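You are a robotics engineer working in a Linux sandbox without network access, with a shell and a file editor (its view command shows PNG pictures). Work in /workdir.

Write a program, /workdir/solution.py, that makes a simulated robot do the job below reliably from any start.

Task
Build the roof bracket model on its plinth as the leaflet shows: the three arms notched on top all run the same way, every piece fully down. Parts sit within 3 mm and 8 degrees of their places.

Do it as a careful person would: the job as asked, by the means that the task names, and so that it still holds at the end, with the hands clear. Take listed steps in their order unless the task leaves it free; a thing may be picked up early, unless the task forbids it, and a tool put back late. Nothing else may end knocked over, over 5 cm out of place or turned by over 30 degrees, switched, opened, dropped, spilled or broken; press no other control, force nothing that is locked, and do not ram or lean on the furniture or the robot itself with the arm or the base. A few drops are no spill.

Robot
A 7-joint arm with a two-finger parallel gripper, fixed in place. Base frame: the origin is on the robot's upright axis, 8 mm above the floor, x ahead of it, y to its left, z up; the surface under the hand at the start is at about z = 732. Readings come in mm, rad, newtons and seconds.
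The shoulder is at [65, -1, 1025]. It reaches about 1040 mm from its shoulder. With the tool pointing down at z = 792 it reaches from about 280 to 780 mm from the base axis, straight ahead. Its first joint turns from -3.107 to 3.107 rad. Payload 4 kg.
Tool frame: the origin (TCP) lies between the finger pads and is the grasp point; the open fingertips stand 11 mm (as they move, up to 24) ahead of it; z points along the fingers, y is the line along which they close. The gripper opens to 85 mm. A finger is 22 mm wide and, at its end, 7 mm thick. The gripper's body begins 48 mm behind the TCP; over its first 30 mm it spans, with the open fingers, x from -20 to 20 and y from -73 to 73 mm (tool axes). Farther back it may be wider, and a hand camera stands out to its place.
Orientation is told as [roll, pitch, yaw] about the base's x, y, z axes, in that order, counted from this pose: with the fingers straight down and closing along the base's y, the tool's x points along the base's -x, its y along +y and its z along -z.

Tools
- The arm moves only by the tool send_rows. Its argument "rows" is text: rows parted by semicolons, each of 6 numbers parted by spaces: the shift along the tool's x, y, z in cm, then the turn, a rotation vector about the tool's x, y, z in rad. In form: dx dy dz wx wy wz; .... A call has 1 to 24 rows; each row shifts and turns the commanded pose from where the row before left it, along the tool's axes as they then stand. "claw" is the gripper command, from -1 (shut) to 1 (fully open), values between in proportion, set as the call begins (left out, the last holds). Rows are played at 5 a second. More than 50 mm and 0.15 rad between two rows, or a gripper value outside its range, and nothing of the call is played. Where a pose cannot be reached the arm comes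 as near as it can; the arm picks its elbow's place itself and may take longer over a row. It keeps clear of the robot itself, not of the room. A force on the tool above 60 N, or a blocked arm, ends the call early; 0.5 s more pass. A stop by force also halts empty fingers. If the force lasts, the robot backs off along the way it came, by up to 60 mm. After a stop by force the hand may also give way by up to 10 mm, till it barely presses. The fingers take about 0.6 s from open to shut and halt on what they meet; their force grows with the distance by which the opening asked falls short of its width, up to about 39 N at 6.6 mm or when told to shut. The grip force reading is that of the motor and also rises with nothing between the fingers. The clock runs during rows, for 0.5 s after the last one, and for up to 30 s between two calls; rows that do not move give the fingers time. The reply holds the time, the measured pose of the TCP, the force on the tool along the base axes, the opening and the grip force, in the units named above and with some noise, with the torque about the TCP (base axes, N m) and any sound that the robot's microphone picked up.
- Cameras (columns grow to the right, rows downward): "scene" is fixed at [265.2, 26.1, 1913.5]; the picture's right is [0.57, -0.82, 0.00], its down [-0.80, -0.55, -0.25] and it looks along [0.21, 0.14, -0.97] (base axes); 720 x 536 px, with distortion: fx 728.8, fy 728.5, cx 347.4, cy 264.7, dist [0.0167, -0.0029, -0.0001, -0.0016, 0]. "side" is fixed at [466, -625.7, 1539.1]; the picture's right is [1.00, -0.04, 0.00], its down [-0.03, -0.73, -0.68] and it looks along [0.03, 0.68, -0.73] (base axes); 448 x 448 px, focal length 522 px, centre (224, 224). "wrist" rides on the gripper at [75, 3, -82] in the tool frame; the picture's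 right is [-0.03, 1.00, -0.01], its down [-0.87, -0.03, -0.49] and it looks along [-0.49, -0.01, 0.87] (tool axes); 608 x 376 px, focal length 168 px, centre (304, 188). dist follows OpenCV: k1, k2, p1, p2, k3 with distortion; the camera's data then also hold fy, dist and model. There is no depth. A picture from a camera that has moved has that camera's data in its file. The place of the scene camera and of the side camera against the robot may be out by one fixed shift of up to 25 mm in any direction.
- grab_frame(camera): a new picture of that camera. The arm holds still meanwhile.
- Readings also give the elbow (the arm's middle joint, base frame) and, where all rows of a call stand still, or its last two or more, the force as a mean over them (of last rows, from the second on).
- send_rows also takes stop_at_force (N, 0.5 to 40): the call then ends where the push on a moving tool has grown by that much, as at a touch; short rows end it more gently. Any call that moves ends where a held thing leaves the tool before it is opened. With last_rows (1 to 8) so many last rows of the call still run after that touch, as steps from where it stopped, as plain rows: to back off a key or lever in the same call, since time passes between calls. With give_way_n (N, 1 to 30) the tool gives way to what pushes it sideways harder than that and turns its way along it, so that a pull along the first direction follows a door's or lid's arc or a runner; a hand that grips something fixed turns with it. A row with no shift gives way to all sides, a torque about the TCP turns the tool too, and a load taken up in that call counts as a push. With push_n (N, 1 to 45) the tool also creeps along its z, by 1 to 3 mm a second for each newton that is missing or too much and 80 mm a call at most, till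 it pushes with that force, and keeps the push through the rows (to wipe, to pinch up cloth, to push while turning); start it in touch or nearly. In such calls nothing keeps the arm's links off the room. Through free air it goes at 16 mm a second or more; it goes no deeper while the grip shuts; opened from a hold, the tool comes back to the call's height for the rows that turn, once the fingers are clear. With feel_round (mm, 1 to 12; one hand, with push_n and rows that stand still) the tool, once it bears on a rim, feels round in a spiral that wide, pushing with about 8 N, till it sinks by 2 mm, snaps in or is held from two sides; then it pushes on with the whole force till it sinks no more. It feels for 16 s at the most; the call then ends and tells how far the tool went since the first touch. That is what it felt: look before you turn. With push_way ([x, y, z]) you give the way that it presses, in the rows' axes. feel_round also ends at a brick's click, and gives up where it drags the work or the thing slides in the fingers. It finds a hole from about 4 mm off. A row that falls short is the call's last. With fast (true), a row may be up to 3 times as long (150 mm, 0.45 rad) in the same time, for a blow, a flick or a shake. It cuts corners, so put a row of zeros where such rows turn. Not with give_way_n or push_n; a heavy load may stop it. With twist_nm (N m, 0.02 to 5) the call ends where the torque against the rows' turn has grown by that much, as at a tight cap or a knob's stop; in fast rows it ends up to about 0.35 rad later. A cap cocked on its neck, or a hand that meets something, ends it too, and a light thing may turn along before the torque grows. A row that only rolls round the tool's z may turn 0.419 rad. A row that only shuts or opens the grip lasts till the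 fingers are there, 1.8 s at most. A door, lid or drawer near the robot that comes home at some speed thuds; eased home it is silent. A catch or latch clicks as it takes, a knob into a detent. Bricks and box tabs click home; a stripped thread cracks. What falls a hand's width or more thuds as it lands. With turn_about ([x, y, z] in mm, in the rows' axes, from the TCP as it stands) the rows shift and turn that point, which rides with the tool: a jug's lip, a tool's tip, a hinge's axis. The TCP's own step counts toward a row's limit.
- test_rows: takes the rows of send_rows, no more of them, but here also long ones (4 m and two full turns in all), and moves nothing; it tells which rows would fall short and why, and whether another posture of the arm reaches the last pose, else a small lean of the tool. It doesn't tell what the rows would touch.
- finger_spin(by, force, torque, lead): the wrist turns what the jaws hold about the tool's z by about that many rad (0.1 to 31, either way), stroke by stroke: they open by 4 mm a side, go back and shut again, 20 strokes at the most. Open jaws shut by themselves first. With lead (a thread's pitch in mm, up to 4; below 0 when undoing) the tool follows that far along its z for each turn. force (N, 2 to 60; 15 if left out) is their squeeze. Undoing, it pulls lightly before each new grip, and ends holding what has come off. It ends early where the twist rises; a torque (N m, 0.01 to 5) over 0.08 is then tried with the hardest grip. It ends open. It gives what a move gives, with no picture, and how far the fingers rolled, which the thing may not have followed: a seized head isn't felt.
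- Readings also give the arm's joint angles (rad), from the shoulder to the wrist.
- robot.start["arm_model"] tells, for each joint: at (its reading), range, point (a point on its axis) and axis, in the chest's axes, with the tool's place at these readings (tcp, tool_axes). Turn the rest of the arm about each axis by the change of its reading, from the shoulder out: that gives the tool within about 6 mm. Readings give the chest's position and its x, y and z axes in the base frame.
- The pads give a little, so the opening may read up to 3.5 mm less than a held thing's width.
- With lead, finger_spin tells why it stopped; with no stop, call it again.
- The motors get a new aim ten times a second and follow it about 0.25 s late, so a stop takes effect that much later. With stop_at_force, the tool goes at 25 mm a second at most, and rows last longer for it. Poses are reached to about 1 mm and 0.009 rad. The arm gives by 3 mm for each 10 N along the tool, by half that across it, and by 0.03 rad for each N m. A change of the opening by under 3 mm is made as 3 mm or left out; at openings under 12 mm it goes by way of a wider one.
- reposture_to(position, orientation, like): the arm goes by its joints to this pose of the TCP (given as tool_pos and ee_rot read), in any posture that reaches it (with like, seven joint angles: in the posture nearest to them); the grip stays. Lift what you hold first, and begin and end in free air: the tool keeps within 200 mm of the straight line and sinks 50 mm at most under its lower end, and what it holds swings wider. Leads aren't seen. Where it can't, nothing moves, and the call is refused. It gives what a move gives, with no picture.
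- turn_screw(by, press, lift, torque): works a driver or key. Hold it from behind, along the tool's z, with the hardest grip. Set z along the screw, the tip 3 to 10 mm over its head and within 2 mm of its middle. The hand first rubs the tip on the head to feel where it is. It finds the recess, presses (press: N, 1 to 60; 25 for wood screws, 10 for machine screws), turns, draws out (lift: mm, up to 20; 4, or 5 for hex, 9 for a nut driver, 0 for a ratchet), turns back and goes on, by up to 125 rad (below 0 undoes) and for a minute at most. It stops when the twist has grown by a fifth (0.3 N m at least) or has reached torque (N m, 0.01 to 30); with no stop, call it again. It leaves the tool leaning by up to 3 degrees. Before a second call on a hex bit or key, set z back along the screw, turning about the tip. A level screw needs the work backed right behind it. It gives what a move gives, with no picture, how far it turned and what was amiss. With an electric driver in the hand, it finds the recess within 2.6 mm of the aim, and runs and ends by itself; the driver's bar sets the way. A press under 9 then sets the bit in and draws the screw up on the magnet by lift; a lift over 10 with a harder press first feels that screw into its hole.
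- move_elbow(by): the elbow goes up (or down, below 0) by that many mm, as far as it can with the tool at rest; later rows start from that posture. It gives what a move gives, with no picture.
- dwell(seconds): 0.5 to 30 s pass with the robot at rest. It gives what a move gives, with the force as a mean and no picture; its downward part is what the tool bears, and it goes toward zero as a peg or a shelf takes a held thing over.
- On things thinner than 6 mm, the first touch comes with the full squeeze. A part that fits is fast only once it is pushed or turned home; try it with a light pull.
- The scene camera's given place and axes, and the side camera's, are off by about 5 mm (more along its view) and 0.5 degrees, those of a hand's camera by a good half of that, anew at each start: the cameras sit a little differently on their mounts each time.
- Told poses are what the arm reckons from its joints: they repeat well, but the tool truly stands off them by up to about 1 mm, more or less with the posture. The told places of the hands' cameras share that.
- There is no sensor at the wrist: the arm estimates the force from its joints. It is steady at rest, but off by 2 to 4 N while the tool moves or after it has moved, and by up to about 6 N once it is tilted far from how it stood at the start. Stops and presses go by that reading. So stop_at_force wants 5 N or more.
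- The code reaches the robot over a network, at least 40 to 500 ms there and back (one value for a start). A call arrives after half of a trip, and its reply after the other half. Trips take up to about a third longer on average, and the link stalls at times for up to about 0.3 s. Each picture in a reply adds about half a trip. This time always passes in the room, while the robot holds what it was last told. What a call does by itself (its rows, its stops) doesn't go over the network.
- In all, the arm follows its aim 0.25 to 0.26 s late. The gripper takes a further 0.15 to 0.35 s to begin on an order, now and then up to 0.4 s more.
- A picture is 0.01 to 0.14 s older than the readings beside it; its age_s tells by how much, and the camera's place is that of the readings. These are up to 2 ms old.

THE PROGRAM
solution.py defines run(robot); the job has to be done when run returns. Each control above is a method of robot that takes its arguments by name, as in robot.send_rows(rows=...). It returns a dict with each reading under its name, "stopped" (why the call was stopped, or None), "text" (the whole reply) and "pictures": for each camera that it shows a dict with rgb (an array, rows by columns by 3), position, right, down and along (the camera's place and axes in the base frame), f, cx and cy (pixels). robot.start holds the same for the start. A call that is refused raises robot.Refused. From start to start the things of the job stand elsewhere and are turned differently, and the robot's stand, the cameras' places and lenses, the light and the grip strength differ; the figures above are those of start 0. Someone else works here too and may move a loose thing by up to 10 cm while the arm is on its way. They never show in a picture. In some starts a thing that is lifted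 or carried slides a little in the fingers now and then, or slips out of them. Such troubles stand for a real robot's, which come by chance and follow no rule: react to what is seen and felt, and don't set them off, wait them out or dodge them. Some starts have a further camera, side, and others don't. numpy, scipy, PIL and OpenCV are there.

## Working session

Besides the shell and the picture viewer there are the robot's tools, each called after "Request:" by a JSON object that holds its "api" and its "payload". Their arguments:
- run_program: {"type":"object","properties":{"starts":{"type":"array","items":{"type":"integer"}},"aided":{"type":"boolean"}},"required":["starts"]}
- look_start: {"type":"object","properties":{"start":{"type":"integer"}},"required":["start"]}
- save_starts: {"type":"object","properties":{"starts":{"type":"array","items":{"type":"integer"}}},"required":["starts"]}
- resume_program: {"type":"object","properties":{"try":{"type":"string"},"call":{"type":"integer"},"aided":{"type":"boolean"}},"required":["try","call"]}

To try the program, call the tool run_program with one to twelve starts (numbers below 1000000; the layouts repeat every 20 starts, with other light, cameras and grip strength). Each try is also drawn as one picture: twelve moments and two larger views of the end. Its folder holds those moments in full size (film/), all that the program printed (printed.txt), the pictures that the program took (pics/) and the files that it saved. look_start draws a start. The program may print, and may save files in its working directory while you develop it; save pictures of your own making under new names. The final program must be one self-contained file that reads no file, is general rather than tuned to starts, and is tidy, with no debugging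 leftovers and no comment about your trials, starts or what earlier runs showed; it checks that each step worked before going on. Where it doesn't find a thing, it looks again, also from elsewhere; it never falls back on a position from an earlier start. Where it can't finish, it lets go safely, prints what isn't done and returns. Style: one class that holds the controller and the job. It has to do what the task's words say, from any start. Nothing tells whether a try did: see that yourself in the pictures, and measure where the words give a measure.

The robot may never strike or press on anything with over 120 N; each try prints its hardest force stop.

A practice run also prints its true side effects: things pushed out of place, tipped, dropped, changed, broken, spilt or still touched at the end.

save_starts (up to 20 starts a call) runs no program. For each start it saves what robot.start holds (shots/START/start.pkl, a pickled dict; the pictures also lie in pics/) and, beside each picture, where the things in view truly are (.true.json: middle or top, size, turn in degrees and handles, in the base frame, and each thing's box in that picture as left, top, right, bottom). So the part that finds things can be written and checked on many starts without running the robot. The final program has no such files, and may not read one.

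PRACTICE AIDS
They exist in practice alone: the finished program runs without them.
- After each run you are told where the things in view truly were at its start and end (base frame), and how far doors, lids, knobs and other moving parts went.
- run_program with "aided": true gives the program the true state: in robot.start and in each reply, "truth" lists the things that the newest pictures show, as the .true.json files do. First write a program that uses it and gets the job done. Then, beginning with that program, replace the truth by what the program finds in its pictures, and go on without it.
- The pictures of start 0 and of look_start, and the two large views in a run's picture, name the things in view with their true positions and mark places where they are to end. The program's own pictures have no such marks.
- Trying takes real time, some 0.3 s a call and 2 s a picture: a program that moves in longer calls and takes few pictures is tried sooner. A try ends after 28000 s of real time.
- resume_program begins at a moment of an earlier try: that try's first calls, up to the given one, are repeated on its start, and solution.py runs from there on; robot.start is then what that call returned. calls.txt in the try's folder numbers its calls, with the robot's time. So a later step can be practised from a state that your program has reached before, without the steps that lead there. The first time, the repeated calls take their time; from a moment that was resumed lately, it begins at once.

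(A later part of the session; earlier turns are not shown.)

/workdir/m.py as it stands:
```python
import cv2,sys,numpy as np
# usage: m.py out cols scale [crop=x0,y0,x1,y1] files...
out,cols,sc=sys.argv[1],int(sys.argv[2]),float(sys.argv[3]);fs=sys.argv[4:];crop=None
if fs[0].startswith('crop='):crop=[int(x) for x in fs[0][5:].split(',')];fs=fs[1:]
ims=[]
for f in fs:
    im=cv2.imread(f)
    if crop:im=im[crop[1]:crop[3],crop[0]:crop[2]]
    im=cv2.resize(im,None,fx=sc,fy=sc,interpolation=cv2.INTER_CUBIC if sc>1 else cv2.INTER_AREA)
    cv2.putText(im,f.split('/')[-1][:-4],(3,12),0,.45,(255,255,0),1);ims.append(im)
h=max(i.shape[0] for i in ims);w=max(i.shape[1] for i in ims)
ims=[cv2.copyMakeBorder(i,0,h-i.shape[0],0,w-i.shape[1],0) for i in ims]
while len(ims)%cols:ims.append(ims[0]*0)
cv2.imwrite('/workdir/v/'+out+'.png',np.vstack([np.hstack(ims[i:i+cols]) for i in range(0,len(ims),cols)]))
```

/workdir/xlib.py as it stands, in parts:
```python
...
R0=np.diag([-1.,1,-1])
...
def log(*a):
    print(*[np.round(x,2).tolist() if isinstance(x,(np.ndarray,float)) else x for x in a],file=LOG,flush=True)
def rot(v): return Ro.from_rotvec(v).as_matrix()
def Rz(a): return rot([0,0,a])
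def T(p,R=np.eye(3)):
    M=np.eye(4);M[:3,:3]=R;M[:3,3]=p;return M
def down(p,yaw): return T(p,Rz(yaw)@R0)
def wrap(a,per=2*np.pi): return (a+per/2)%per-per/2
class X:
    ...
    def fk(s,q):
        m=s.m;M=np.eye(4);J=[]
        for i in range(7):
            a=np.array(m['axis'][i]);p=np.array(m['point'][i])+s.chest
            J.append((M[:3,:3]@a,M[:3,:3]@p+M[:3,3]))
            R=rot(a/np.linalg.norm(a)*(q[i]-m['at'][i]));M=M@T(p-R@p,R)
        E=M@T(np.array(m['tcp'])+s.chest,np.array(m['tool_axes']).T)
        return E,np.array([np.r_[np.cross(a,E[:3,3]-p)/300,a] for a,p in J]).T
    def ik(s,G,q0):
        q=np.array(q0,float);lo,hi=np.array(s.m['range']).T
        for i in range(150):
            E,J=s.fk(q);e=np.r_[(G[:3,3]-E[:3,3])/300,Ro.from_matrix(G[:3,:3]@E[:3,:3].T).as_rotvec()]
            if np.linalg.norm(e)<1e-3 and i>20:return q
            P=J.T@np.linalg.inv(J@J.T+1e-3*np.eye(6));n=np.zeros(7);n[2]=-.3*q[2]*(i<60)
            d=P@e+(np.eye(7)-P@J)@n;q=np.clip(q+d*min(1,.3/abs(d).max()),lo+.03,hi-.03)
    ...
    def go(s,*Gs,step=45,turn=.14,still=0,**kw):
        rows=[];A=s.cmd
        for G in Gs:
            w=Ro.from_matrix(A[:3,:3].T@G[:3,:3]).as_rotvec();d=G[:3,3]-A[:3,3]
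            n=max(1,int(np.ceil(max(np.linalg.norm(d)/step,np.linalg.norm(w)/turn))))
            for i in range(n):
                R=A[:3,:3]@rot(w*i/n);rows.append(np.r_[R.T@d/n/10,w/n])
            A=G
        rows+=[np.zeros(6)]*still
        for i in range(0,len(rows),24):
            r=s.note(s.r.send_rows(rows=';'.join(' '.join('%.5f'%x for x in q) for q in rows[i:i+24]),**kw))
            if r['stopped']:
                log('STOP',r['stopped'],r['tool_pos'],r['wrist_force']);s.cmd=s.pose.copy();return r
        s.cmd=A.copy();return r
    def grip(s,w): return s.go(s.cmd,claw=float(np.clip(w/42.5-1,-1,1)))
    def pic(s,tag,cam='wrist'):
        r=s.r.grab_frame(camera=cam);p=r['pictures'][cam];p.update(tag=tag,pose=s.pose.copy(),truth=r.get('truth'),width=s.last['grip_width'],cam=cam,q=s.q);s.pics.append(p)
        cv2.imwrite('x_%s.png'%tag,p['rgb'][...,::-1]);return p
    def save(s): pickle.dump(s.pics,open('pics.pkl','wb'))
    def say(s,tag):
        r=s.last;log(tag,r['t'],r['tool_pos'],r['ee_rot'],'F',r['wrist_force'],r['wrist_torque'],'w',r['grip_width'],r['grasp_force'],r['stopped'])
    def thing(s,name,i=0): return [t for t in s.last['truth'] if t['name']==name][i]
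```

```bash
cd /workdir; cat runs/003_start3/log.txt; cat >> xlib.py <<'E'
    def best(s,G):
        best=None
        az=np.arctan2(G[1,3],G[0,3]-60)
        for q0 in [s.q]+[[az,.4,0,1.4,a,b,c] for a in(0,) for b in (1,-1) for c in(-2,0,2)]:
            q=s.ik(G,q0)
            if q is not None:
                c=abs(q[2])*3+abs(q[4])+.1*abs(q-s.q).sum()
                if best is None or c<best[0]:best=(c,q)
        return None if best is None else best[1]
    def sweep(s,G):
        q=s.best(G)
        if q is None: raise s.r.Refused('no ik')
        n=int(abs(q-s.q).max()/.25)+1
        s.go(*[s.fk(s.q+(q-s.q)*k/n)[0] for k in range(1,n)],G);log('sweep',q,s.q)
E
cat xlib.py - > solution.py <<'E'
def run(robot):
    x=X(robot);cam=robot.start['pictures']['scene']
    tz=x.thing('stone plinth')['foot_top_z'][0]
    try:
      for name,i,per,h,op in [('model column',0,90,62,85),('large cap block',0,90,38,85),('small bearing block',None,180,35,60),('upper short arm',0,180,38,50),('lower long arm',0,180,33,50),('lower roof beam',0,180,33,50)]:
        if i is None:
            ts=[t for t in x.last['truth'] if t['name']==name];t=min(ts,key=lambda t:np.hypot(t['centre'][0]-500,t['centre'][1]+300))
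        else:t=x.thing(name,i)
        tag=name.replace(' ','')
        c=np.array(t['centre']);az=np.arctan2(c[1],c[0]-60);yaw=az+wrap(np.radians(t['yaw'])-az,np.radians(per))
        up=down([c[0],c[1],tz+200],yaw)
        x.go(up);x.grip(op)
        x.go(down([c[0],c[1],tz+h+40],yaw),still=2);x.pic(tag+'_pre')
        G=down([c[0],c[1],tz+h],yaw);x.go(G,step=10,still=2);x.pic(tag+'_at');x.grip(0);x.say(tag)
        x.go(up,still=2);x.pic(tag+'_held')
        P=cam['position']+cam['along']*(170 if 'block' in name or 'col' in name else 300)
        a=np.arctan2(P[1],P[0]-60)
        H=down([60+430*np.cos(a),430*np.sin(a),1100],a)
        x.go(H)
        for k,(pitch,roll) in enumerate([(np.pi/2,0),(np.pi/2,np.pi/2),(2.6,0),(np.pi,0)]):
            zc=-cam['along'];xc=np.array([np.cos(a),np.sin(a),0]);xc=xc-zc*(xc@zc);xc/=np.linalg.norm(xc)
            B=np.c_[xc,np.cross(zc,xc),zc]
            B=Ro.from_matrix(B).as_matrix()
            try:
                x.sweep(T(P,B@rot([0,-pitch,0])@R0@Rz(roll)));x.go(x.cmd,still=1);x.pic(tag+'_s%d'%k,'scene');x.say('show')
            except robot.Refused as e: log('refused',k,str(e))
        x.sweep(H)
        x.go(up);x.go(down([c[0],c[1],tz+h+15],yaw));x.go(down([c[0],c[1],tz+h-5],yaw),step=3,stop_at_force=6);x.say('set');x.grip(op);x.go(up)
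    finally: x.save()
E
```

```text
modelcolumn 25.1 [526.1, 169.8, 811.2] [0.002, -0.002, 0.649] F [-1.8, -0.1, -2.3] [-0.17, -0.4, 0.07] w 47.4 29.1 None
```

Request:
{"api": "run_program", "payload": {"starts": [3], "aided": true}}

```text
start 3: the program ran to its end; ended at 441 s after 218 calls; force stops 0; side effects: gong post on the floor; picture: runs/004_start3/film.png
truly, at the start (base frame, mm): stone plinth middle [541.0, 26.0, 772.0], turned -165.0 degrees; model column middle [526.0, 170.0, 784.0], turned 37.0 degrees; large cap block middle [691.0, 15.0, 766.0], turned -131.0 degrees; lower short arm middle [681.0, 197.0, 768.0], turned -85.0 degrees; upper short arm middle [661.0, -133.0, 768.0], turned 168.0 degrees; small bearing block middle [344.0, 329.0, 761.0], turned -125.0 degrees; small bearing block middle [325.0, 463.0, 761.0], turned 1.0 degrees; small bearing block middle [586.0, 198.0, 761.0], turned 36.0 degrees; small bearing block middle [421.0, 231.0, 761.0], turned -39.0 degrees; lower long arm middle [545.0, 376.0, 768.0], turned -97.0 degrees; upper long arm middle [637.0, -414.0, 768.0], turned -59.0 degrees; small bearing block middle [581.0, -167.0, 761.0], turned -114.0 degrees; small bearing block middle [662.0, -238.0, 761.0], turned -98.0 degrees; small bearing block middle [540.0, -238.0, 761.0], turned 153.0 degrees; small bearing block middle [400.0, -239.0, 761.0], turned -11.0 degrees; lower roof beam middle [367.0, 0.0, 764.0], turned 101.0 degrees
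truly, at the end (base frame, mm): stone plinth middle [541.0, 26.0, 772.0], turned -165.0 degrees; model column middle [515.0, -545.0, 33.0], turned 65.0 degrees; large cap block middle [691.0, 15.0, 766.0], turned -131.0 degrees; lower short arm middle [681.0, 197.0, 768.0], turned -85.0 degrees; upper short arm middle [661.0, -133.0, 768.0], turned 168.0 degrees; small bearing block middle [344.0, 329.0, 761.0], turned -125.0 degrees; small bearing block middle [325.0, 463.0, 761.0], turned 1.0 degrees; small bearing block middle [586.0, 198.0, 761.0], turned 36.0 degrees; small bearing block middle [421.0, 231.0, 761.0], turned -39.0 degrees; lower long arm middle [545.0, 376.0, 768.0], turned -97.0 degrees; upper long arm middle [649.0, -411.0, 768.0], turned -55.0 degrees; small bearing block middle [581.0, -167.0, 761.0], turned -114.0 degrees; small bearing block middle [662.0, -238.0, 761.0], turned -98.0 degrees; small bearing block middle [540.0, -238.0, 761.0], turned 153.0 degrees; small bearing block middle [400.0, -239.0, 761.0], turned -11.0 degrees; lower roof beam middle [367.0, 0.0, 764.0], turned 101.0 degrees
```

```bash
cd /workdir; grep -v sweep runs/004_start3/log.txt | cut -c1-200 | grep -v ^show; ls runs/004_start3/x_*; python3 m.py a 4 0.9 crop=150,70,550,470 runs/004_start3/x_{model,large,small}*_s?.png
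```

```text
modelcolumn 10.4 [526.5, 170.0, 810.6] [0.0, 0.0, 0.648] F [-2.2, 1.3, -0.8] [-0.21, -0.38, 0.15] w 47.4 29.3 None
set 69.0 [590.8, -398.2, 1275.1] [0.639, 0.878, -2.787] F [-0.4, 1.5, -3.1] [-0.53, -0.15, -0.07] w 47.4 29.1 None
largecapblock 83.7 [615.5, -209.7, 1150.6] [-0.918, 0.562, 1.543] F [-1.5, 0.7, -1.2] [-0.2, -0.15, -0.06] w 0.0 25.9 None
set 150.1 [-30.1, -8.4, 1962.8] [3.079, 0.169, -3.002] F [-0.8, -4.9, -0.8] [-0.81, 0.4, -0.15] w 0.0 25.4 None
smallbearingblock 170.0 [-38.0, -302.0, 1933.1] [3.037, 0.148, 3.032] F [-1.3, -3.9, -0.5] [-0.64, 0.25, -0.07] w 0.0 26.1 None
set 231.1 [259.0, -708.5, 982.2] [-0.244, -0.284, -0.281] F [-0.8, 1.7, 0.8] [-0.21, -0.1, 0.28] w 0.0 25.6 None
uppershortarm 246.2 [361.6, -586.5, 971.6] [-0.305, -0.21, -0.021] F [-0.4, 0.9, -1.7] [-0.32, -0.23, 0.23] w 0.0 24.0 None
refused 3 no ik
set 306.6 [458.2, -660.9, 1714.3] [-2.595, 0.915, -0.515] F [-0.6, -2.3, -0.9] [-0.36, 0.01, 0.27] w 0.0 24.4 None
lowerlongarm 322.3 [386.4, -688.7, 1717.7] [-2.876, 0.995, -0.867] F [-2.7, -2.1, -1.6] [-0.49, 0.24, 0.4] w 0.0 23.4 None
refused 3 no ik
set 365.5 [-310.7, 374.5, 1566.3] [-1.358, -0.794, -3.018] F [0.2, -5.4, -2.6] [0.46, 0.08, 0.24] w 0.0 23.1 None
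lowerroofbeam 379.1 [-147.9, 209.2, 1361.2] [1.402, -0.581, 0.374] F [-0.4, -3.0, -0.3] [0.06, 0.06, 0.01] w 0.0 24.1 None
set 437.4 [-129.7, 423.9, 1728.9] [2.372, 0.719, 0.058] F [0.4, -2.8, -2.4] [-0.05, 0.09, 0.2] w 0.0 24.5 None
runs/004_start3/x_largecapblock_at.png
runs/004_start3/x_largecapblock_held.png
runs/004_start3/x_largecapblock_pre.png
runs/004_start3/x_largecapblock_s0.png
runs/004_start3/x_largecapblock_s1.png
runs/004_start3/x_largecapblock_s2.png
runs/004_start3/x_largecapblock_s3.png
runs/004_start3/x_lowerlongarm_at.png
runs/004_start3/x_lowerlongarm_held.png
runs/004_start3/x_lowerlongarm_pre.png
runs/004_start3/x_lowerlongarm_s0.png
runs/004_start3/x_lowerlongarm_s1.png
runs/004_start3/x_lowerlongarm_s2.png
runs/004_start3/x_lowerroofbeam_at.png
runs/004_start3/x_lowerroofbeam_held.png
runs/004_start3/x_lowerroofbeam_pre.png
runs/004_start3/x_lowerroofbeam_s0.png
runs/004_start3/x_lowerroofbeam_s1.png
runs/004_start3/x_lowerroofbeam_s2.png
runs/004_start3/x_lowerroofbeam_s3.png
runs/004_start3/x_modelcolumn_at.png
runs/004_start3/x_modelcolumn_held.png
runs/004_start3/x_modelcolumn_pre.png
runs/004_start3/x_modelcolumn_s0.png
runs/004_start3/x_modelcolumn_s1.png
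runs/004_start3/x_modelcolumn_s2.png
runs/004_start3/x_modelcolumn_s3.png
runs/004_start3/x_smallbearingblock_at.png
runs/004_start3/x_smallbearingblock_held.png
runs/004_start3/x_smallbearingblock_pre.png
runs/004_start3/x_smallbearingblock_s0.png
runs/004_start3/x_smallbearingblock_s1.png
runs/004_start3/x_smallbearingblock_s2.png
runs/004_start3/x_smallbearingblock_s3.png
runs/004_start3/x_uppershortarm_at.png
runs/004_start3/x_uppershortarm_held.png
runs/004_start3/x_uppershortarm_pre.png
runs/004_start3/x_uppershortarm_s0.png
runs/004_start3/x_uppershortarm_s1.png
runs/004_start3/x_uppershortarm_s2.png
```

View /workdir/v/a.png

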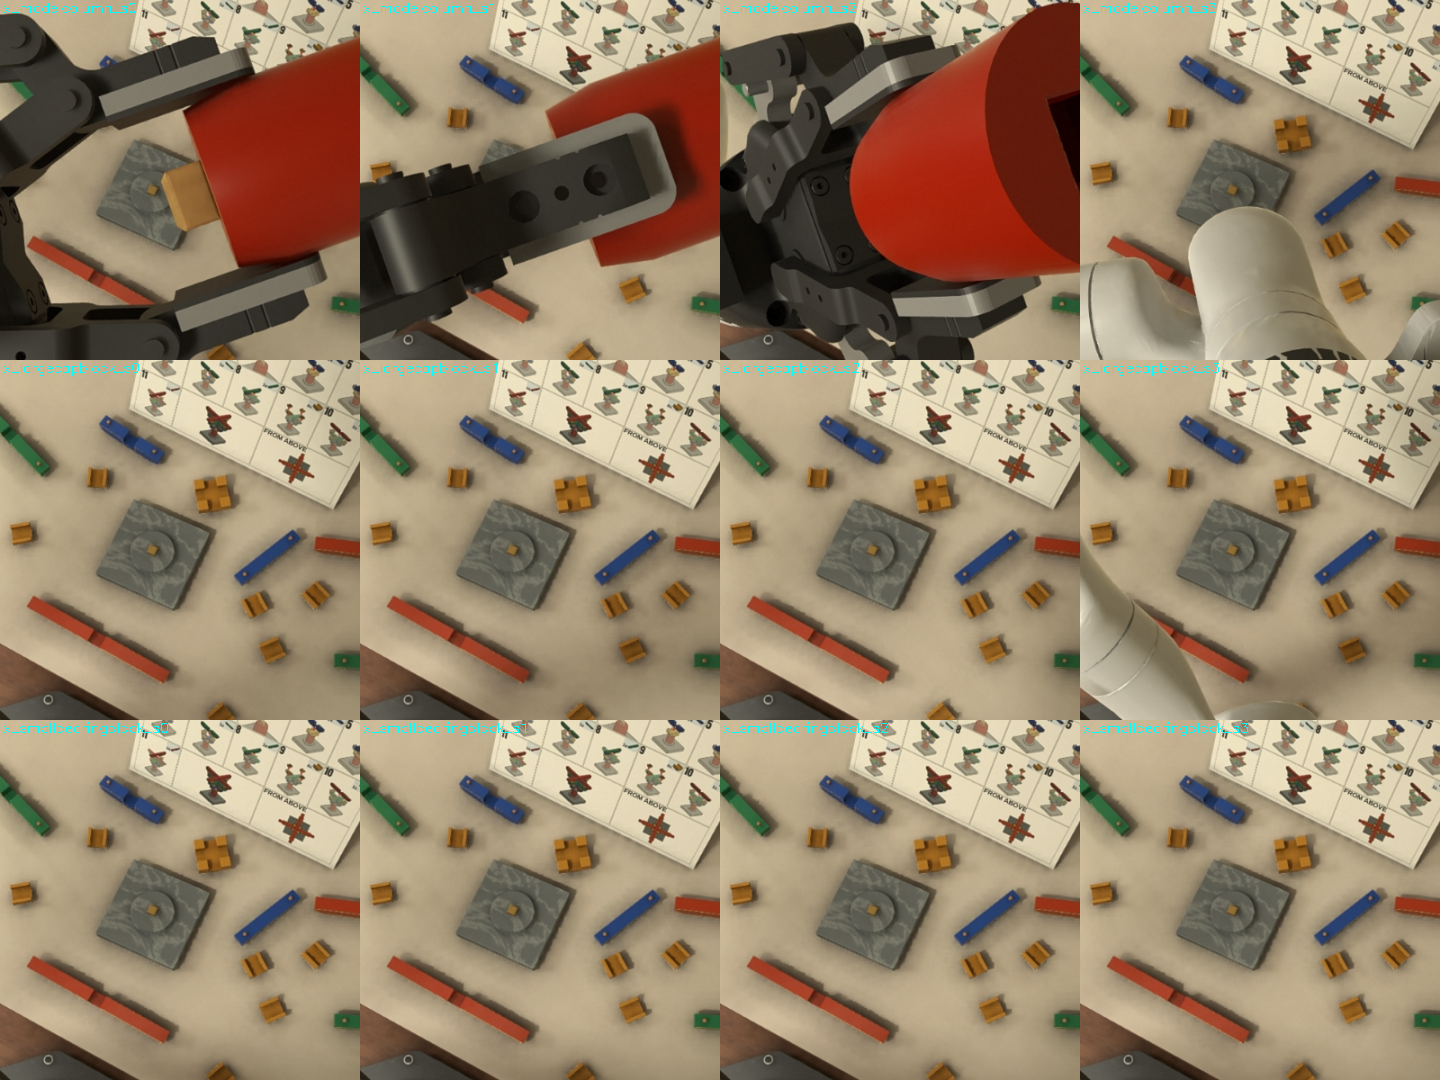

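```bash
cd /workdir; head -12 runs/004_start3/log.txt | cut -c1-200
python3 - <<'E'
s=open('xlib.py').read()
s=s.replace("        s.cmd=A.copy();return r\n","""        if np.linalg.norm(A[:3,3]-s.pose[:3,3])>8 or np.linalg.norm(Ro.from_matrix(A[:3,:3].T@s.pose[:3,:3]).as_rotvec())>.05:
            log('SHORT',r['text']);s.cmd=s.pose.copy();raise RuntimeError('short')
        s.cmd=A.copy();return r
""")
open('xlib.py','w').write(s)
t=open('solution.py').read();t=t[t.index('def run('):]
t=t.replace("[(np.pi/2,0),(np.pi/2,np.pi/2),(2.6,0),(np.pi,0)]","[(np.pi/2,0),(np.pi/2,np.pi/2),(2.1,np.pi/2),(2.6,np.pi/2),(2.6,0),(2.1,.7),(1.1,.7)]")
t=t.replace("x.sweep(T(P,B@rot([0,-pitch,0])@R0@Rz(roll)));x.go(x.cmd,still=1)","(x.sweep if k==0 else x.go)(T(P,B@rot([0,-pitch,0])@R0@Rz(roll))@T([0,0,-(h-15 if h<50 else 35)]));x.go(x.cmd,still=1)")
t=t.replace("(170 if 'block' in name or 'col' in name else 300)","(120 if 'block' in name else 170 if 'col' in name else 200 if 'short' in name else 300)")
open('solution.py','w').write(s+t)
E
```

```text
modelcolumn 10.4 [526.5, 170.0, 810.6] [0.0, 0.0, 0.648] F [-2.2, 1.3, -0.8] [-0.21, -0.38, 0.15] w 47.4 29.3 None
sweep [-0.93, -0.28, -0.14, 0.93, -0.31, 0.84, 3.02] [-2.21, 0.34, -2.73, 0.92, 1.28, 1.12, 2.34]
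show 23.1 [393.5, -195.0, 1707.1] [1.911, -1.292, -2.452] F [-0.3, 0.8, -2.9] [-0.35, -0.12, -0.19] w 47.4 29.5 None
sweep [-0.9, -0.28, -0.14, 0.93, -0.29, 0.84, 1.44] [-1.31, -0.3, -0.24, 0.92, -0.67, 0.92, 1.62]
show 30.3 [393.8, -195.4, 1707.0] [1.661, 0.262, -2.098] F [-1.9, -0.9, -1.4] [-0.15, 0.19, 0.29] w 47.4 29.3 None
sweep [-0.28, -0.12, -0.02, 1.71, -0.38, -1.23, -2.86] [-2.74, -1.07, -0.54, 1.69, -3.08, 0.62, -2.06]
show 42.0 [393.9, -195.2, 1707.1] [2.85, -0.428, 2.735] F [-2.2, -3.6, -2.6] [-0.43, 0.17, 0.28] w 47.4 28.7 None
sweep [-0.35, 0.26, -0.01, 1.37, -0.24, -1.78, -2.97] [-3.07, -0.2, -2.33, 1.39, -0.64, -1.44, -3.06]
show 51.1 [309.7, -309.1, 1719.4] [2.641, -0.107, 2.417] F [-0.6, -4.0, -2.6] [-0.77, 0.23, -0.17] w 47.4 29.6 None
sweep [-0.83, 0.31, -0.43, 1.34, 0.13, 1.51, 3.02] [-1.47, 0.99, -2.52, 1.38, -1.48, -1.66, 3.06]
set 69.0 [590.8, -398.2, 1275.1] [0.639, 0.878, -2.787] F [-0.4, 1.5, -3.1] [-0.53, -0.15, -0.07] w 47.4 29.1 None
largecapblock 83.7 [615.5, -209.7, 1150.6] [-0.918, 0.562, 1.543] F [-1.5, 0.7, -1.2] [-0.2, -0.15, -0.06] w 0.0 25.9 None
```

Request:
{"api": "run_program", "payload": {"starts": [3], "aided": true}}

```text
start 3: the program crashed; ended at 50 s after 29 calls; force stops 0; side effects: gong post is still touched; picture: runs/005_start3/film.png
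truly, at the start (base frame, mm): stone plinth middle [541.0, 26.0, 772.0], turned -165.0 degrees; model column middle [526.0, 170.0, 784.0], turned 37.0 degrees; large cap block middle [691.0, 15.0, 766.0], turned -131.0 degrees; lower short arm middle [681.0, 197.0, 768.0], turned -85.0 degrees; upper short arm middle [661.0, -133.0, 768.0], turned 168.0 degrees; small bearing block middle [344.0, 329.0, 761.0], turned -125.0 degrees; small bearing block middle [325.0, 463.0, 761.0], turned 1.0 degrees; small bearing block middle [586.0, 198.0, 761.0], turned 36.0 degrees; small bearing block middle [421.0, 231.0, 761.0], turned -39.0 degrees; lower long arm middle [545.0, 376.0, 768.0], turned -97.0 degrees; upper long arm middle [637.0, -414.0, 768.0], turned -59.0 degrees; small bearing block middle [581.0, -167.0, 761.0], turned -114.0 degrees; small bearing block middle [662.0, -238.0, 761.0], turned -98.0 degrees; small bearing block middle [540.0, -238.0, 761.0], turned 153.0 degrees; small bearing block middle [400.0, -239.0, 761.0], turned -11.0 degrees; lower roof beam middle [367.0, 0.0, 764.0], turned 101.0 degrees
truly, at the end (base frame, mm): stone plinth middle [541.0, 26.0, 772.0], turned -165.0 degrees; model column middle [388.0, -193.0, 1708.0], turned -113.0 degrees; large cap block middle [691.0, 15.0, 766.0], turned -131.0 degrees; lower short arm middle [681.0, 197.0, 768.0], turned -85.0 degrees; upper short arm middle [661.0, -133.0, 768.0], turned 168.0 degrees; small bearing block middle [344.0, 329.0, 761.0], turned -125.0 degrees; small bearing block middle [325.0, 463.0, 761.0], turned 1.0 degrees; small bearing block middle [586.0, 198.0, 761.0], turned 36.0 degrees; small bearing block middle [421.0, 231.0, 761.0], turned -39.0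 degrees; lower long arm middle [545.0, 376.0, 768.0], turned -97.0 degrees; upper long arm middle [637.0, -414.0, 768.0], turned -59.0 degrees; small bearing block middle [581.0, -167.0, 761.0], turned -114.0 degrees; small bearing block middle [662.0, -238.0, 761.0], turned -98.0 degrees; small bearing block middle [540.0, -238.0, 761.0], turned 153.0 degrees; small bearing block middle [400.0, -239.0, 761.0], turned -11.0 degrees; lower roof beam middle [367.0, 0.0, 764.0], turned 101.0 degrees
Traceback (most recent call last):
  File "solution.py", line 107, in run
    (x.sweep if k==0 else x.go)(T(P,B@rot([0,-pitch,0])@R0@Rz(roll))@T([0,0,-(h-15 if h<50 else 35)]));x.go(x.cmd,still=1);x.pic(tag+'_s%d'%k,'scene');x.say('show')
    ~~~~~~~~~~~~~~~~~~~~~~~~~~~^^^^^^^^^^^^^^^^^^^^^^^^^^^^^^^^^^^^^^^^^^^^^^^^^^^^^^^^^^^^^^^^^^^^^^^
  File "solution.py", line 59, in go
    log('SHORT',r['text']);s.cmd=s.pose.copy();raise RuntimeError('short')
                                               ^^^^^^^^^^^^^^^^^^^^^^^^^^^
RuntimeError: short
```

```bash
cd /workdir; tail -n 14 runs/005_start3/log.txt | cut -c1-300
python3 - <<'E'
s=open('xlib.py').read()
s+='''    def over(s,G):
        """Polar move that keeps the last joint inside its range."""
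        def par(M):
            az=np.arctan2(M[1,3],M[0,3]-60);R=M[:3,:3]@R0
            return np.array([az,np.hypot(M[1,3],M[0,3]-60),M[2,3],wrap(np.arctan2(R[1,0],R[0,0])-az+np.pi)])
        a,b=par(s.cmd),par(G);a[3]=s.q[6]+wrap(a[3]-s.q[6]);n=int(max(abs(a-b)/[.25,135,135,.4]))+1;W=[]
        for k in range(1,n):
            az,r,z,w=a+(b-a)*k/n;W.append(down([60+r*np.cos(az),r*np.sin(az),z],w+az-np.pi))
        return s.go(*W,G)
'''
open('xlib.py','w').write(s)
t=open('solution.py').read();t=t[t.index('def run('):]
t=t.replace("yaw=az+wrap(np.radians(t['yaw'])-az,","yaw=az-np.pi+wrap(np.radians(t['yaw'])-az,")
t=t.replace("x.go(up);x.grip(op)","x.over(up);x.grip(op)").replace("1100],a)","1100],a-np.pi)").replace("x.go(H)","x.over(H)").replace("x.go(up);x.go(down","x.over(up);x.go(down").replace("Rz(roll)","Rz(roll+np.pi)")
open('solution.py','w').write(s+t)
E
```

```text
show 45.6 [372.2, -175.8, 1686.7] [2.245, -0.442, -2.618] F [0.6, -1.6, -1.1] [-0.24, 0.22, -0.05] w 47.4 29.2 None
SHORT t: 49.4
tool_pos: [365.4, -179.5, 1711.7]
ee_rot: [1.409, -0.593, -1.974]
wrist_force: [-0.1, 0.5, -1.8]
wrist_torque: [-0.16, -0.01, -0.05]
grip_width: 47.4
grasp_force: 28.9
joint angles: [-1.627, 0.115, -2.203, 0.225, 1.075, 1.548, 2.079]
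elbow: [42.0, -42.0, 1443.1]
out of reach, approached as far as the arm can: row 7 (row 7: the arm is stretched; short by 4.0 mm and 0.105 rad)
joints allow a turn about the tool's z of: [5.061, -0.873]
chest position: [0.0, 0.0, 1024.9]
chest axes: [[1.0, 0.0, 0.0], [0.0, 1.0, 0.0], [0.0, 0.0, 1.0]]
```

Request:
{"api": "run_program", "payload": {"starts": [3], "aided": true}}

```text
start 3: the program crashed; ended at 40 s after 20 calls; force stops 0; side effects: gong post is still touched; picture: runs/006_start3/film.png
truly, at the start (base frame, mm): stone plinth middle [541.0, 26.0, 772.0], turned -165.0 degrees; model column middle [526.0, 170.0, 784.0], turned 37.0 degrees; large cap block middle [691.0, 15.0, 766.0], turned -131.0 degrees; lower short arm middle [681.0, 197.0, 768.0], turned -85.0 degrees; upper short arm middle [661.0, -133.0, 768.0], turned 168.0 degrees; small bearing block middle [344.0, 329.0, 761.0], turned -125.0 degrees; small bearing block middle [325.0, 463.0, 761.0], turned 1.0 degrees; small bearing block middle [586.0, 198.0, 761.0], turned 36.0 degrees; small bearing block middle [421.0, 231.0, 761.0], turned -39.0 degrees; lower long arm middle [545.0, 376.0, 768.0], turned -97.0 degrees; upper long arm middle [637.0, -414.0, 768.0], turned -59.0 degrees; small bearing block middle [581.0, -167.0, 761.0], turned -114.0 degrees; small bearing block middle [662.0, -238.0, 761.0], turned -98.0 degrees; small bearing block middle [540.0, -238.0, 761.0], turned 153.0 degrees; small bearing block middle [400.0, -239.0, 761.0], turned -11.0 degrees; lower roof beam middle [367.0, 0.0, 764.0], turned 101.0 degrees
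truly, at the end (base frame, mm): stone plinth middle [541.0, 26.0, 772.0], turned -165.0 degrees; model column middle [389.0, -193.0, 1703.0], turned -121.0 degrees; large cap block middle [691.0, 15.0, 766.0], turned -131.0 degrees; lower short arm middle [681.0, 197.0, 768.0], turned -85.0 degrees; upper short arm middle [661.0, -133.0, 768.0], turned 168.0 degrees; small bearing block middle [344.0, 329.0, 761.0], turned -125.0 degrees; small bearing block middle [325.0, 463.0, 761.0], turned 1.0 degrees; small bearing block middle [586.0, 198.0, 761.0], turned 36.0 degrees; small bearing block middle [421.0, 231.0, 761.0], turned -39.0 degrees; lower long arm middle [545.0, 376.0, 768.0], turned -97.0 degrees; upper long arm middle [637.0, -414.0, 768.0], turned -59.0 degrees; small bearing block middle [581.0, -167.0, 761.0], turned -114.0 degrees; small bearing block middle [662.0, -238.0, 761.0], turned -98.0 degrees; small bearing block middle [540.0, -238.0, 761.0], turned 153.0 degrees; small bearing block middle [400.0, -239.0, 761.0], turned -11.0 degrees; lower roof beam middle [367.0, 0.0, 764.0], turned 101.0 degrees
Traceback (most recent call last):
  File "solution.py", line 116, in run
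    (x.sweep if k==0 else x.go)(T(P,B@rot([0,-pitch,0])@R0@Rz(roll+np.pi))@T([0,0,-(h-15 if h<50 else 35)]));x.go(x.cmd,still=1);x.pic(tag+'_s%d'%k,'scene');x.say('show')
    ~~~~~~~~~~~~~~~~~~~~~~~~~~~^^^^^^^^^^^^^^^^^^^^^^^^^^^^^^^^^^^^^^^^^^^^^^^^^^^^^^^^^^^^^^^^^^^^^^^^^^^^^
  File "solution.py", line 59, in go
    log('SHORT',r['text']);s.cmd=s.pose.copy();raise RuntimeError('short')
                                               ^^^^^^^^^^^^^^^^^^^^^^^^^^^
RuntimeError: short
```

```bash
cd /workdir; grep -E "^(show|out of|sweep)" runs/006_start3/log.txt | cut -c1-200
python3 - <<'E'
t=open('solution.py').read()
t=t.replace("except robot.Refused as e: log('refused'","except (robot.Refused,RuntimeError) as e: log('refused'").replace(",(1.1,.7)]",",(np.pi/2,.7)]")
open('solution.py','w').write(t)
E
```

```text
sweep [-0.41, -0.34, -0.01, 0.97, 0.2, 0.86, -0.39] [-0.01, -0.34, 0.06, 0.97, 0.61, 0.93, -0.59]
show 25.0 [363.7, -176.9, 1704.9] [-1.909, 1.288, 0.693] F [-1.5, -0.7, -2.4] [-0.32, -0.12, 0.32] w 47.4 29.3 None
show 30.3 [363.5, -177.0, 1704.9] [-1.668, -0.266, 1.045] F [-0.3, -1.6, -1.6] [-0.25, 0.15, 0.21] w 47.4 29.6 None
show 37.5 [371.6, -176.1, 1688.2] [-2.194, -0.269, 1.042] F [-1.8, -2.3, -2.9] [-0.55, 0.23, 0.37] w 47.4 29.7 None
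out of reach, approached as far as the arm can: row 4 (row 4: joint 5, 7 at its end (1 is at the shoulder); short by 5.0 mm and 0.122 rad)
```

Request:
{"api": "run_program", "payload": {"starts": [3], "aided": true}}

```text
start 3: the program crashed; ended at 272 s after 141 calls; force stops 0; side effects: none; picture: runs/007_start3/film.png
truly, at the start (base frame, mm): stone plinth middle [541.0, 26.0, 772.0], turned -165.0 degrees; model column middle [526.0, 170.0, 784.0], turned 37.0 degrees; large cap block middle [691.0, 15.0, 766.0], turned -131.0 degrees; lower short arm middle [681.0, 197.0, 768.0], turned -85.0 degrees; upper short arm middle [661.0, -133.0, 768.0], turned 168.0 degrees; small bearing block middle [344.0, 329.0, 761.0], turned -125.0 degrees; small bearing block middle [325.0, 463.0, 761.0], turned 1.0 degrees; small bearing block middle [586.0, 198.0, 761.0], turned 36.0 degrees; small bearing block middle [421.0, 231.0, 761.0], turned -39.0 degrees; lower long arm middle [545.0, 376.0, 768.0], turned -97.0 degrees; upper long arm middle [637.0, -414.0, 768.0], turned -59.0 degrees; small bearing block middle [581.0, -167.0, 761.0], turned -114.0 degrees; small bearing block middle [662.0, -238.0, 761.0], turned -98.0 degrees; small bearing block middle [540.0, -238.0, 761.0], turned 153.0 degrees; small bearing block middle [400.0, -239.0, 761.0], turned -11.0 degrees; lower roof beam middle [367.0, 0.0, 764.0], turned 101.0 degrees
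truly, at the end (base frame, mm): stone plinth middle [541.0, 26.0, 772.0], turned -165.0 degrees; model column middle [525.0, 171.0, 784.0], turned 37.0 degrees; large cap block middle [698.0, 21.0, 778.0], turned 50.0 degrees; lower short arm middle [681.0, 197.0, 768.0], turned -85.0 degrees; upper short arm middle [660.0, -131.0, 768.0], turned 168.0 degrees; small bearing block middle [344.0, 329.0, 761.0], turned -125.0 degrees; small bearing block middle [325.0, 463.0, 761.0], turned 1.0 degrees; small bearing block middle [586.0, 198.0, 761.0], turned 36.0 degrees; small bearing block middle [421.0, 231.0, 761.0], turned -39.0 degrees; lower long arm middle [545.0, 376.0, 768.0], turned -97.0 degrees; upper long arm middle [637.0, -414.0, 768.0], turned -59.0 degrees; small bearing block middle [581.0, -167.0, 761.0], turned -114.0 degrees; small bearing block middle [662.0, -238.0, 761.0], turned -98.0 degrees; small bearing block middle [539.0, -240.0, 761.0], turned 153.0 degrees; small bearing block middle [400.0, -239.0, 761.0], turned -11.0 degrees; lower roof beam middle [367.0, 0.0, 764.0], turned 101.0 degrees
Traceback (most recent call last):
  File "solution.py", line 103, in run
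    x.over(up);x.grip(op)
    ~~~~~~^^^^
  File "solution.py", line 91, in over
    return s.go(*W,G)
           ~~~~^^^^^^
  File "solution.py", line 59, in go
    log('SHORT',r['text']);s.cmd=s.pose.copy();raise RuntimeError('short')
                                               ^^^^^^^^^^^^^^^^^^^^^^^^^^^
RuntimeError: short
```

```bash
cd /workdir; grep -E "^(set|model|large|small|upper|lower)" runs/007_start3/log.txt | cut -c1-200; tail -n 7 runs/007_start3/log.txt|head -4;  python3 m.py a 5 0.7 crop=130,40,570,480 runs/007_start3/x_{model,large,small}*_s?.png; python3 m.py b 2 1 runs/007_start3/x_upper*_s[0-3].png
```

```text
modelcolumn 13.4 [526.4, 169.9, 811.9] [0.0, 0.003, -2.496] F [0.3, 1.8, -0.7] [-0.21, -0.1, 0.21] w 47.4 29.6 None
set 65.5 [524.6, 171.0, 811.9] [-0.004, 0.0, -2.496] F [-3.1, 0.0, -0.1] [-0.09, -0.42, 0.14] w 47.4 29.5 stopped in row 7: the force on the tool changed by as much as was asked; the commanded pose no
largecapblock 80.7 [691.8, 15.1, 791.6] [-0.005, 0.005, 2.428] F [-2.0, 3.4, 2.7] [-0.36, -0.2, 0.11] w 29.2 30.1 None
set 133.3 [692.5, 14.1, 791.8] [-0.004, 0.002, 2.423] F [0.8, 1.5, -1.2] [-0.29, -0.05, 0.22] w 28.9 29.4 stopped in row 6: the force on the tool changed by as much as was asked; the commanded pose no
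smallbearingblock 147.7 [539.8, -237.5, 785.4] [0.005, -0.002, 2.67] F [-0.6, 0.2, -1.3] [0.0, -0.33, 0.28] w 34.4 31.5 None
set 198.4 [538.6, -239.8, 785.3] [0.004, 0.0, 2.67] F [0.1, 1.9, 0.9] [-0.31, -0.04, 0.3] w 34.4 31.5 stopped in row 7: the force on the tool changed by as much as was asked; the commanded pose now li
uppershortarm 212.0 [660.9, -132.7, 787.5] [-0.004, 0.002, 2.937] F [0.3, -0.3, -0.5] [-0.02, -0.09, 0.15] w 21.5 31.3 None
set 263.3 [660.6, -131.1, 787.1] [0.0, 0.0, 2.939] F [-1.1, -0.6, -1.0] [0.11, -0.14, 0.31] w 21.5 31.9 stopped in row 7: the force on the tool changed by as much as was asked; the commanded pose now 
grasp_force: 0.1
joint angles: [3.061, -1.161, 1.634, 0.981, 1.19, 1.744, 0.005]
elbow: [442.8, -19.2, 1198.9]
out of reach, approached as far as the arm can: row 9 (row 9: joint 1 at its end (1 is at the shoulder); short by 33.0 mm and 0.105 rad)
```

View /workdir/v/a.png

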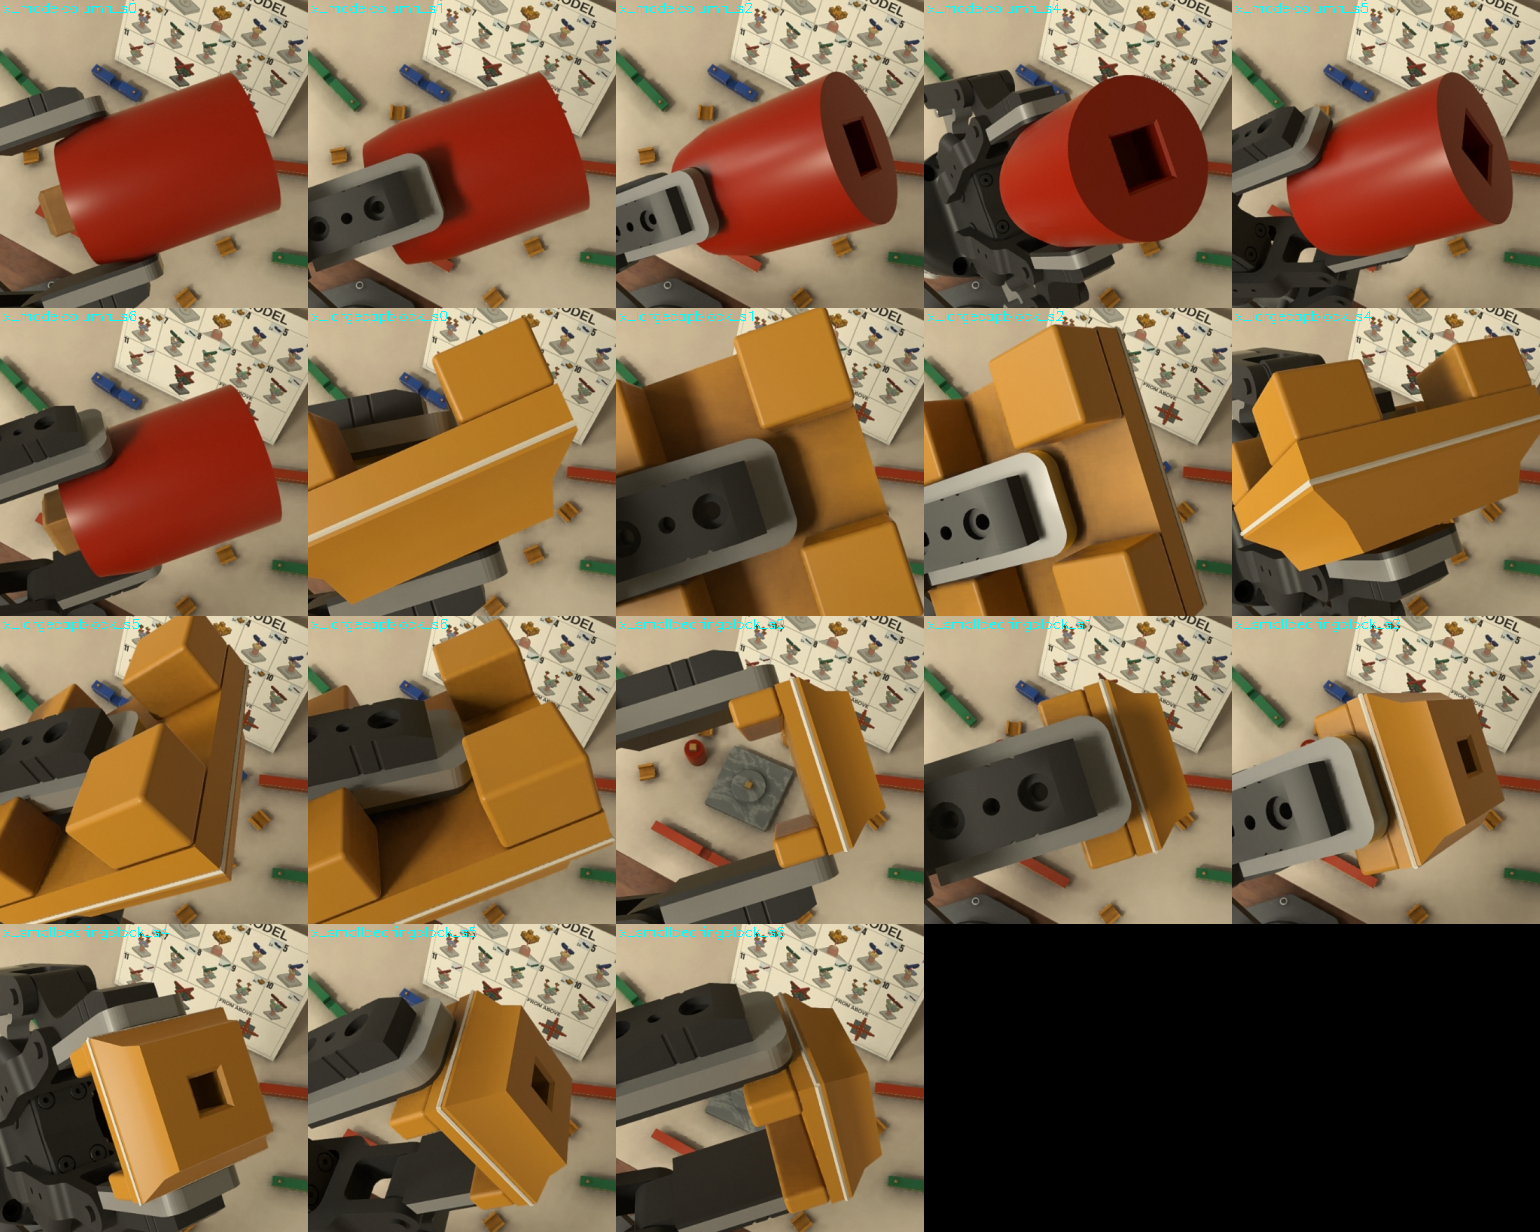

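View /workdir/v/b.png

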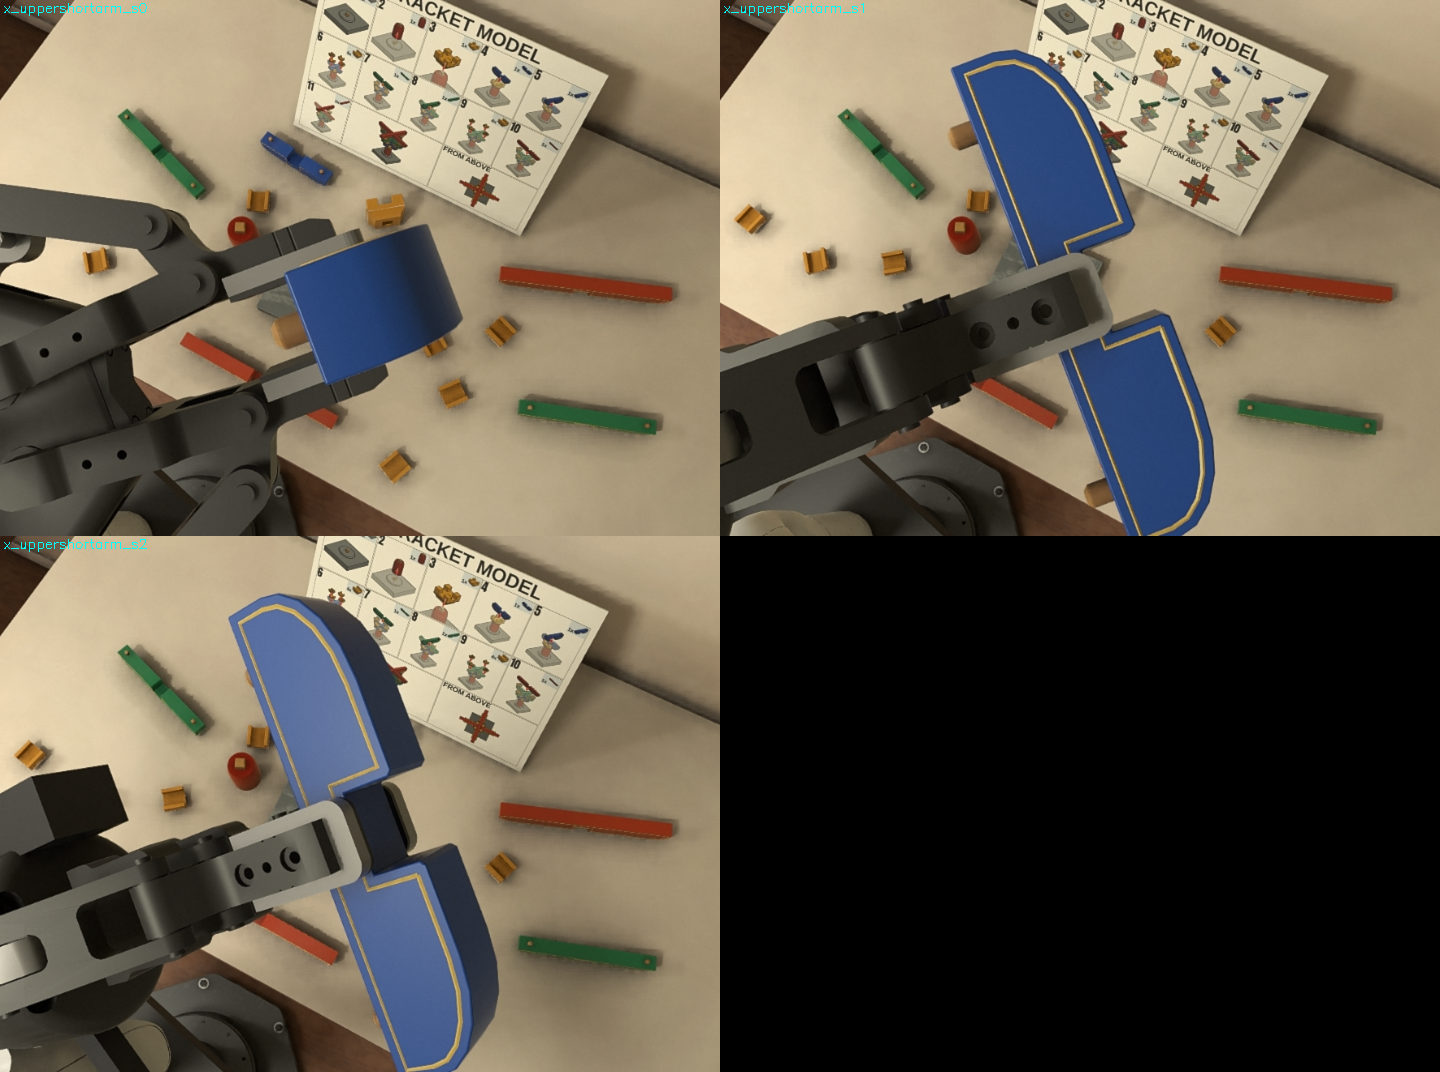

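```bash
cd /workdir
cat xlib.py - > solution.py <<'E'
def run(robot):
    x=X(robot)
    p=x.thing('stone plinth');tz=p['foot_top_z'][0]
    try:
      x.grip(85)
      for name,i in [('stone plinth',0),('model column',0),('large cap block',0),('small bearing block',0),('small bearing block',2),('upper short arm',0),('lower short arm',0),('lower long arm',0),('upper long arm',0),('lower roof beam',0)]:
        t=x.thing(name,i);tag=name.replace(' ','')+str(i)
        c=np.array(t['centre']);az=np.arctan2(c[1],c[0]-60)
        if np.hypot(c[0]-60,c[1])>690: continue
        for k,(w,h) in enumerate([(-2.2,40),(-.9,40),(.6,80),(2.0,40)] if 'plinth' not in name else [(0,200),(-2.4,110),(-2.4,40),(-.8,40),(.8,40),(2.4,40),(1.5,110)]):
            yaw=az-np.pi+w
            off=np.array([np.cos(yaw),np.sin(yaw),0])*(20 if 'plinth' not in name else 10)
            G=down(np.array([c[0],c[1],t['foot_top_z'][1]+h+10])+off,yaw)
            if k==0: x.over(down([*x.cmd[:2,3],tz+170],np.arctan2(*(x.cmd[:3,:3]@R0)[1::-1,0])));x.over(down([*G[:2,3],max(G[2,3],tz+170)],yaw))
            x.over(G);x.go(G,still=1);x.pic(tag+'_%d'%k);log(tag,x.q)
    finally: x.save()
E
```

```text
(no output)
```

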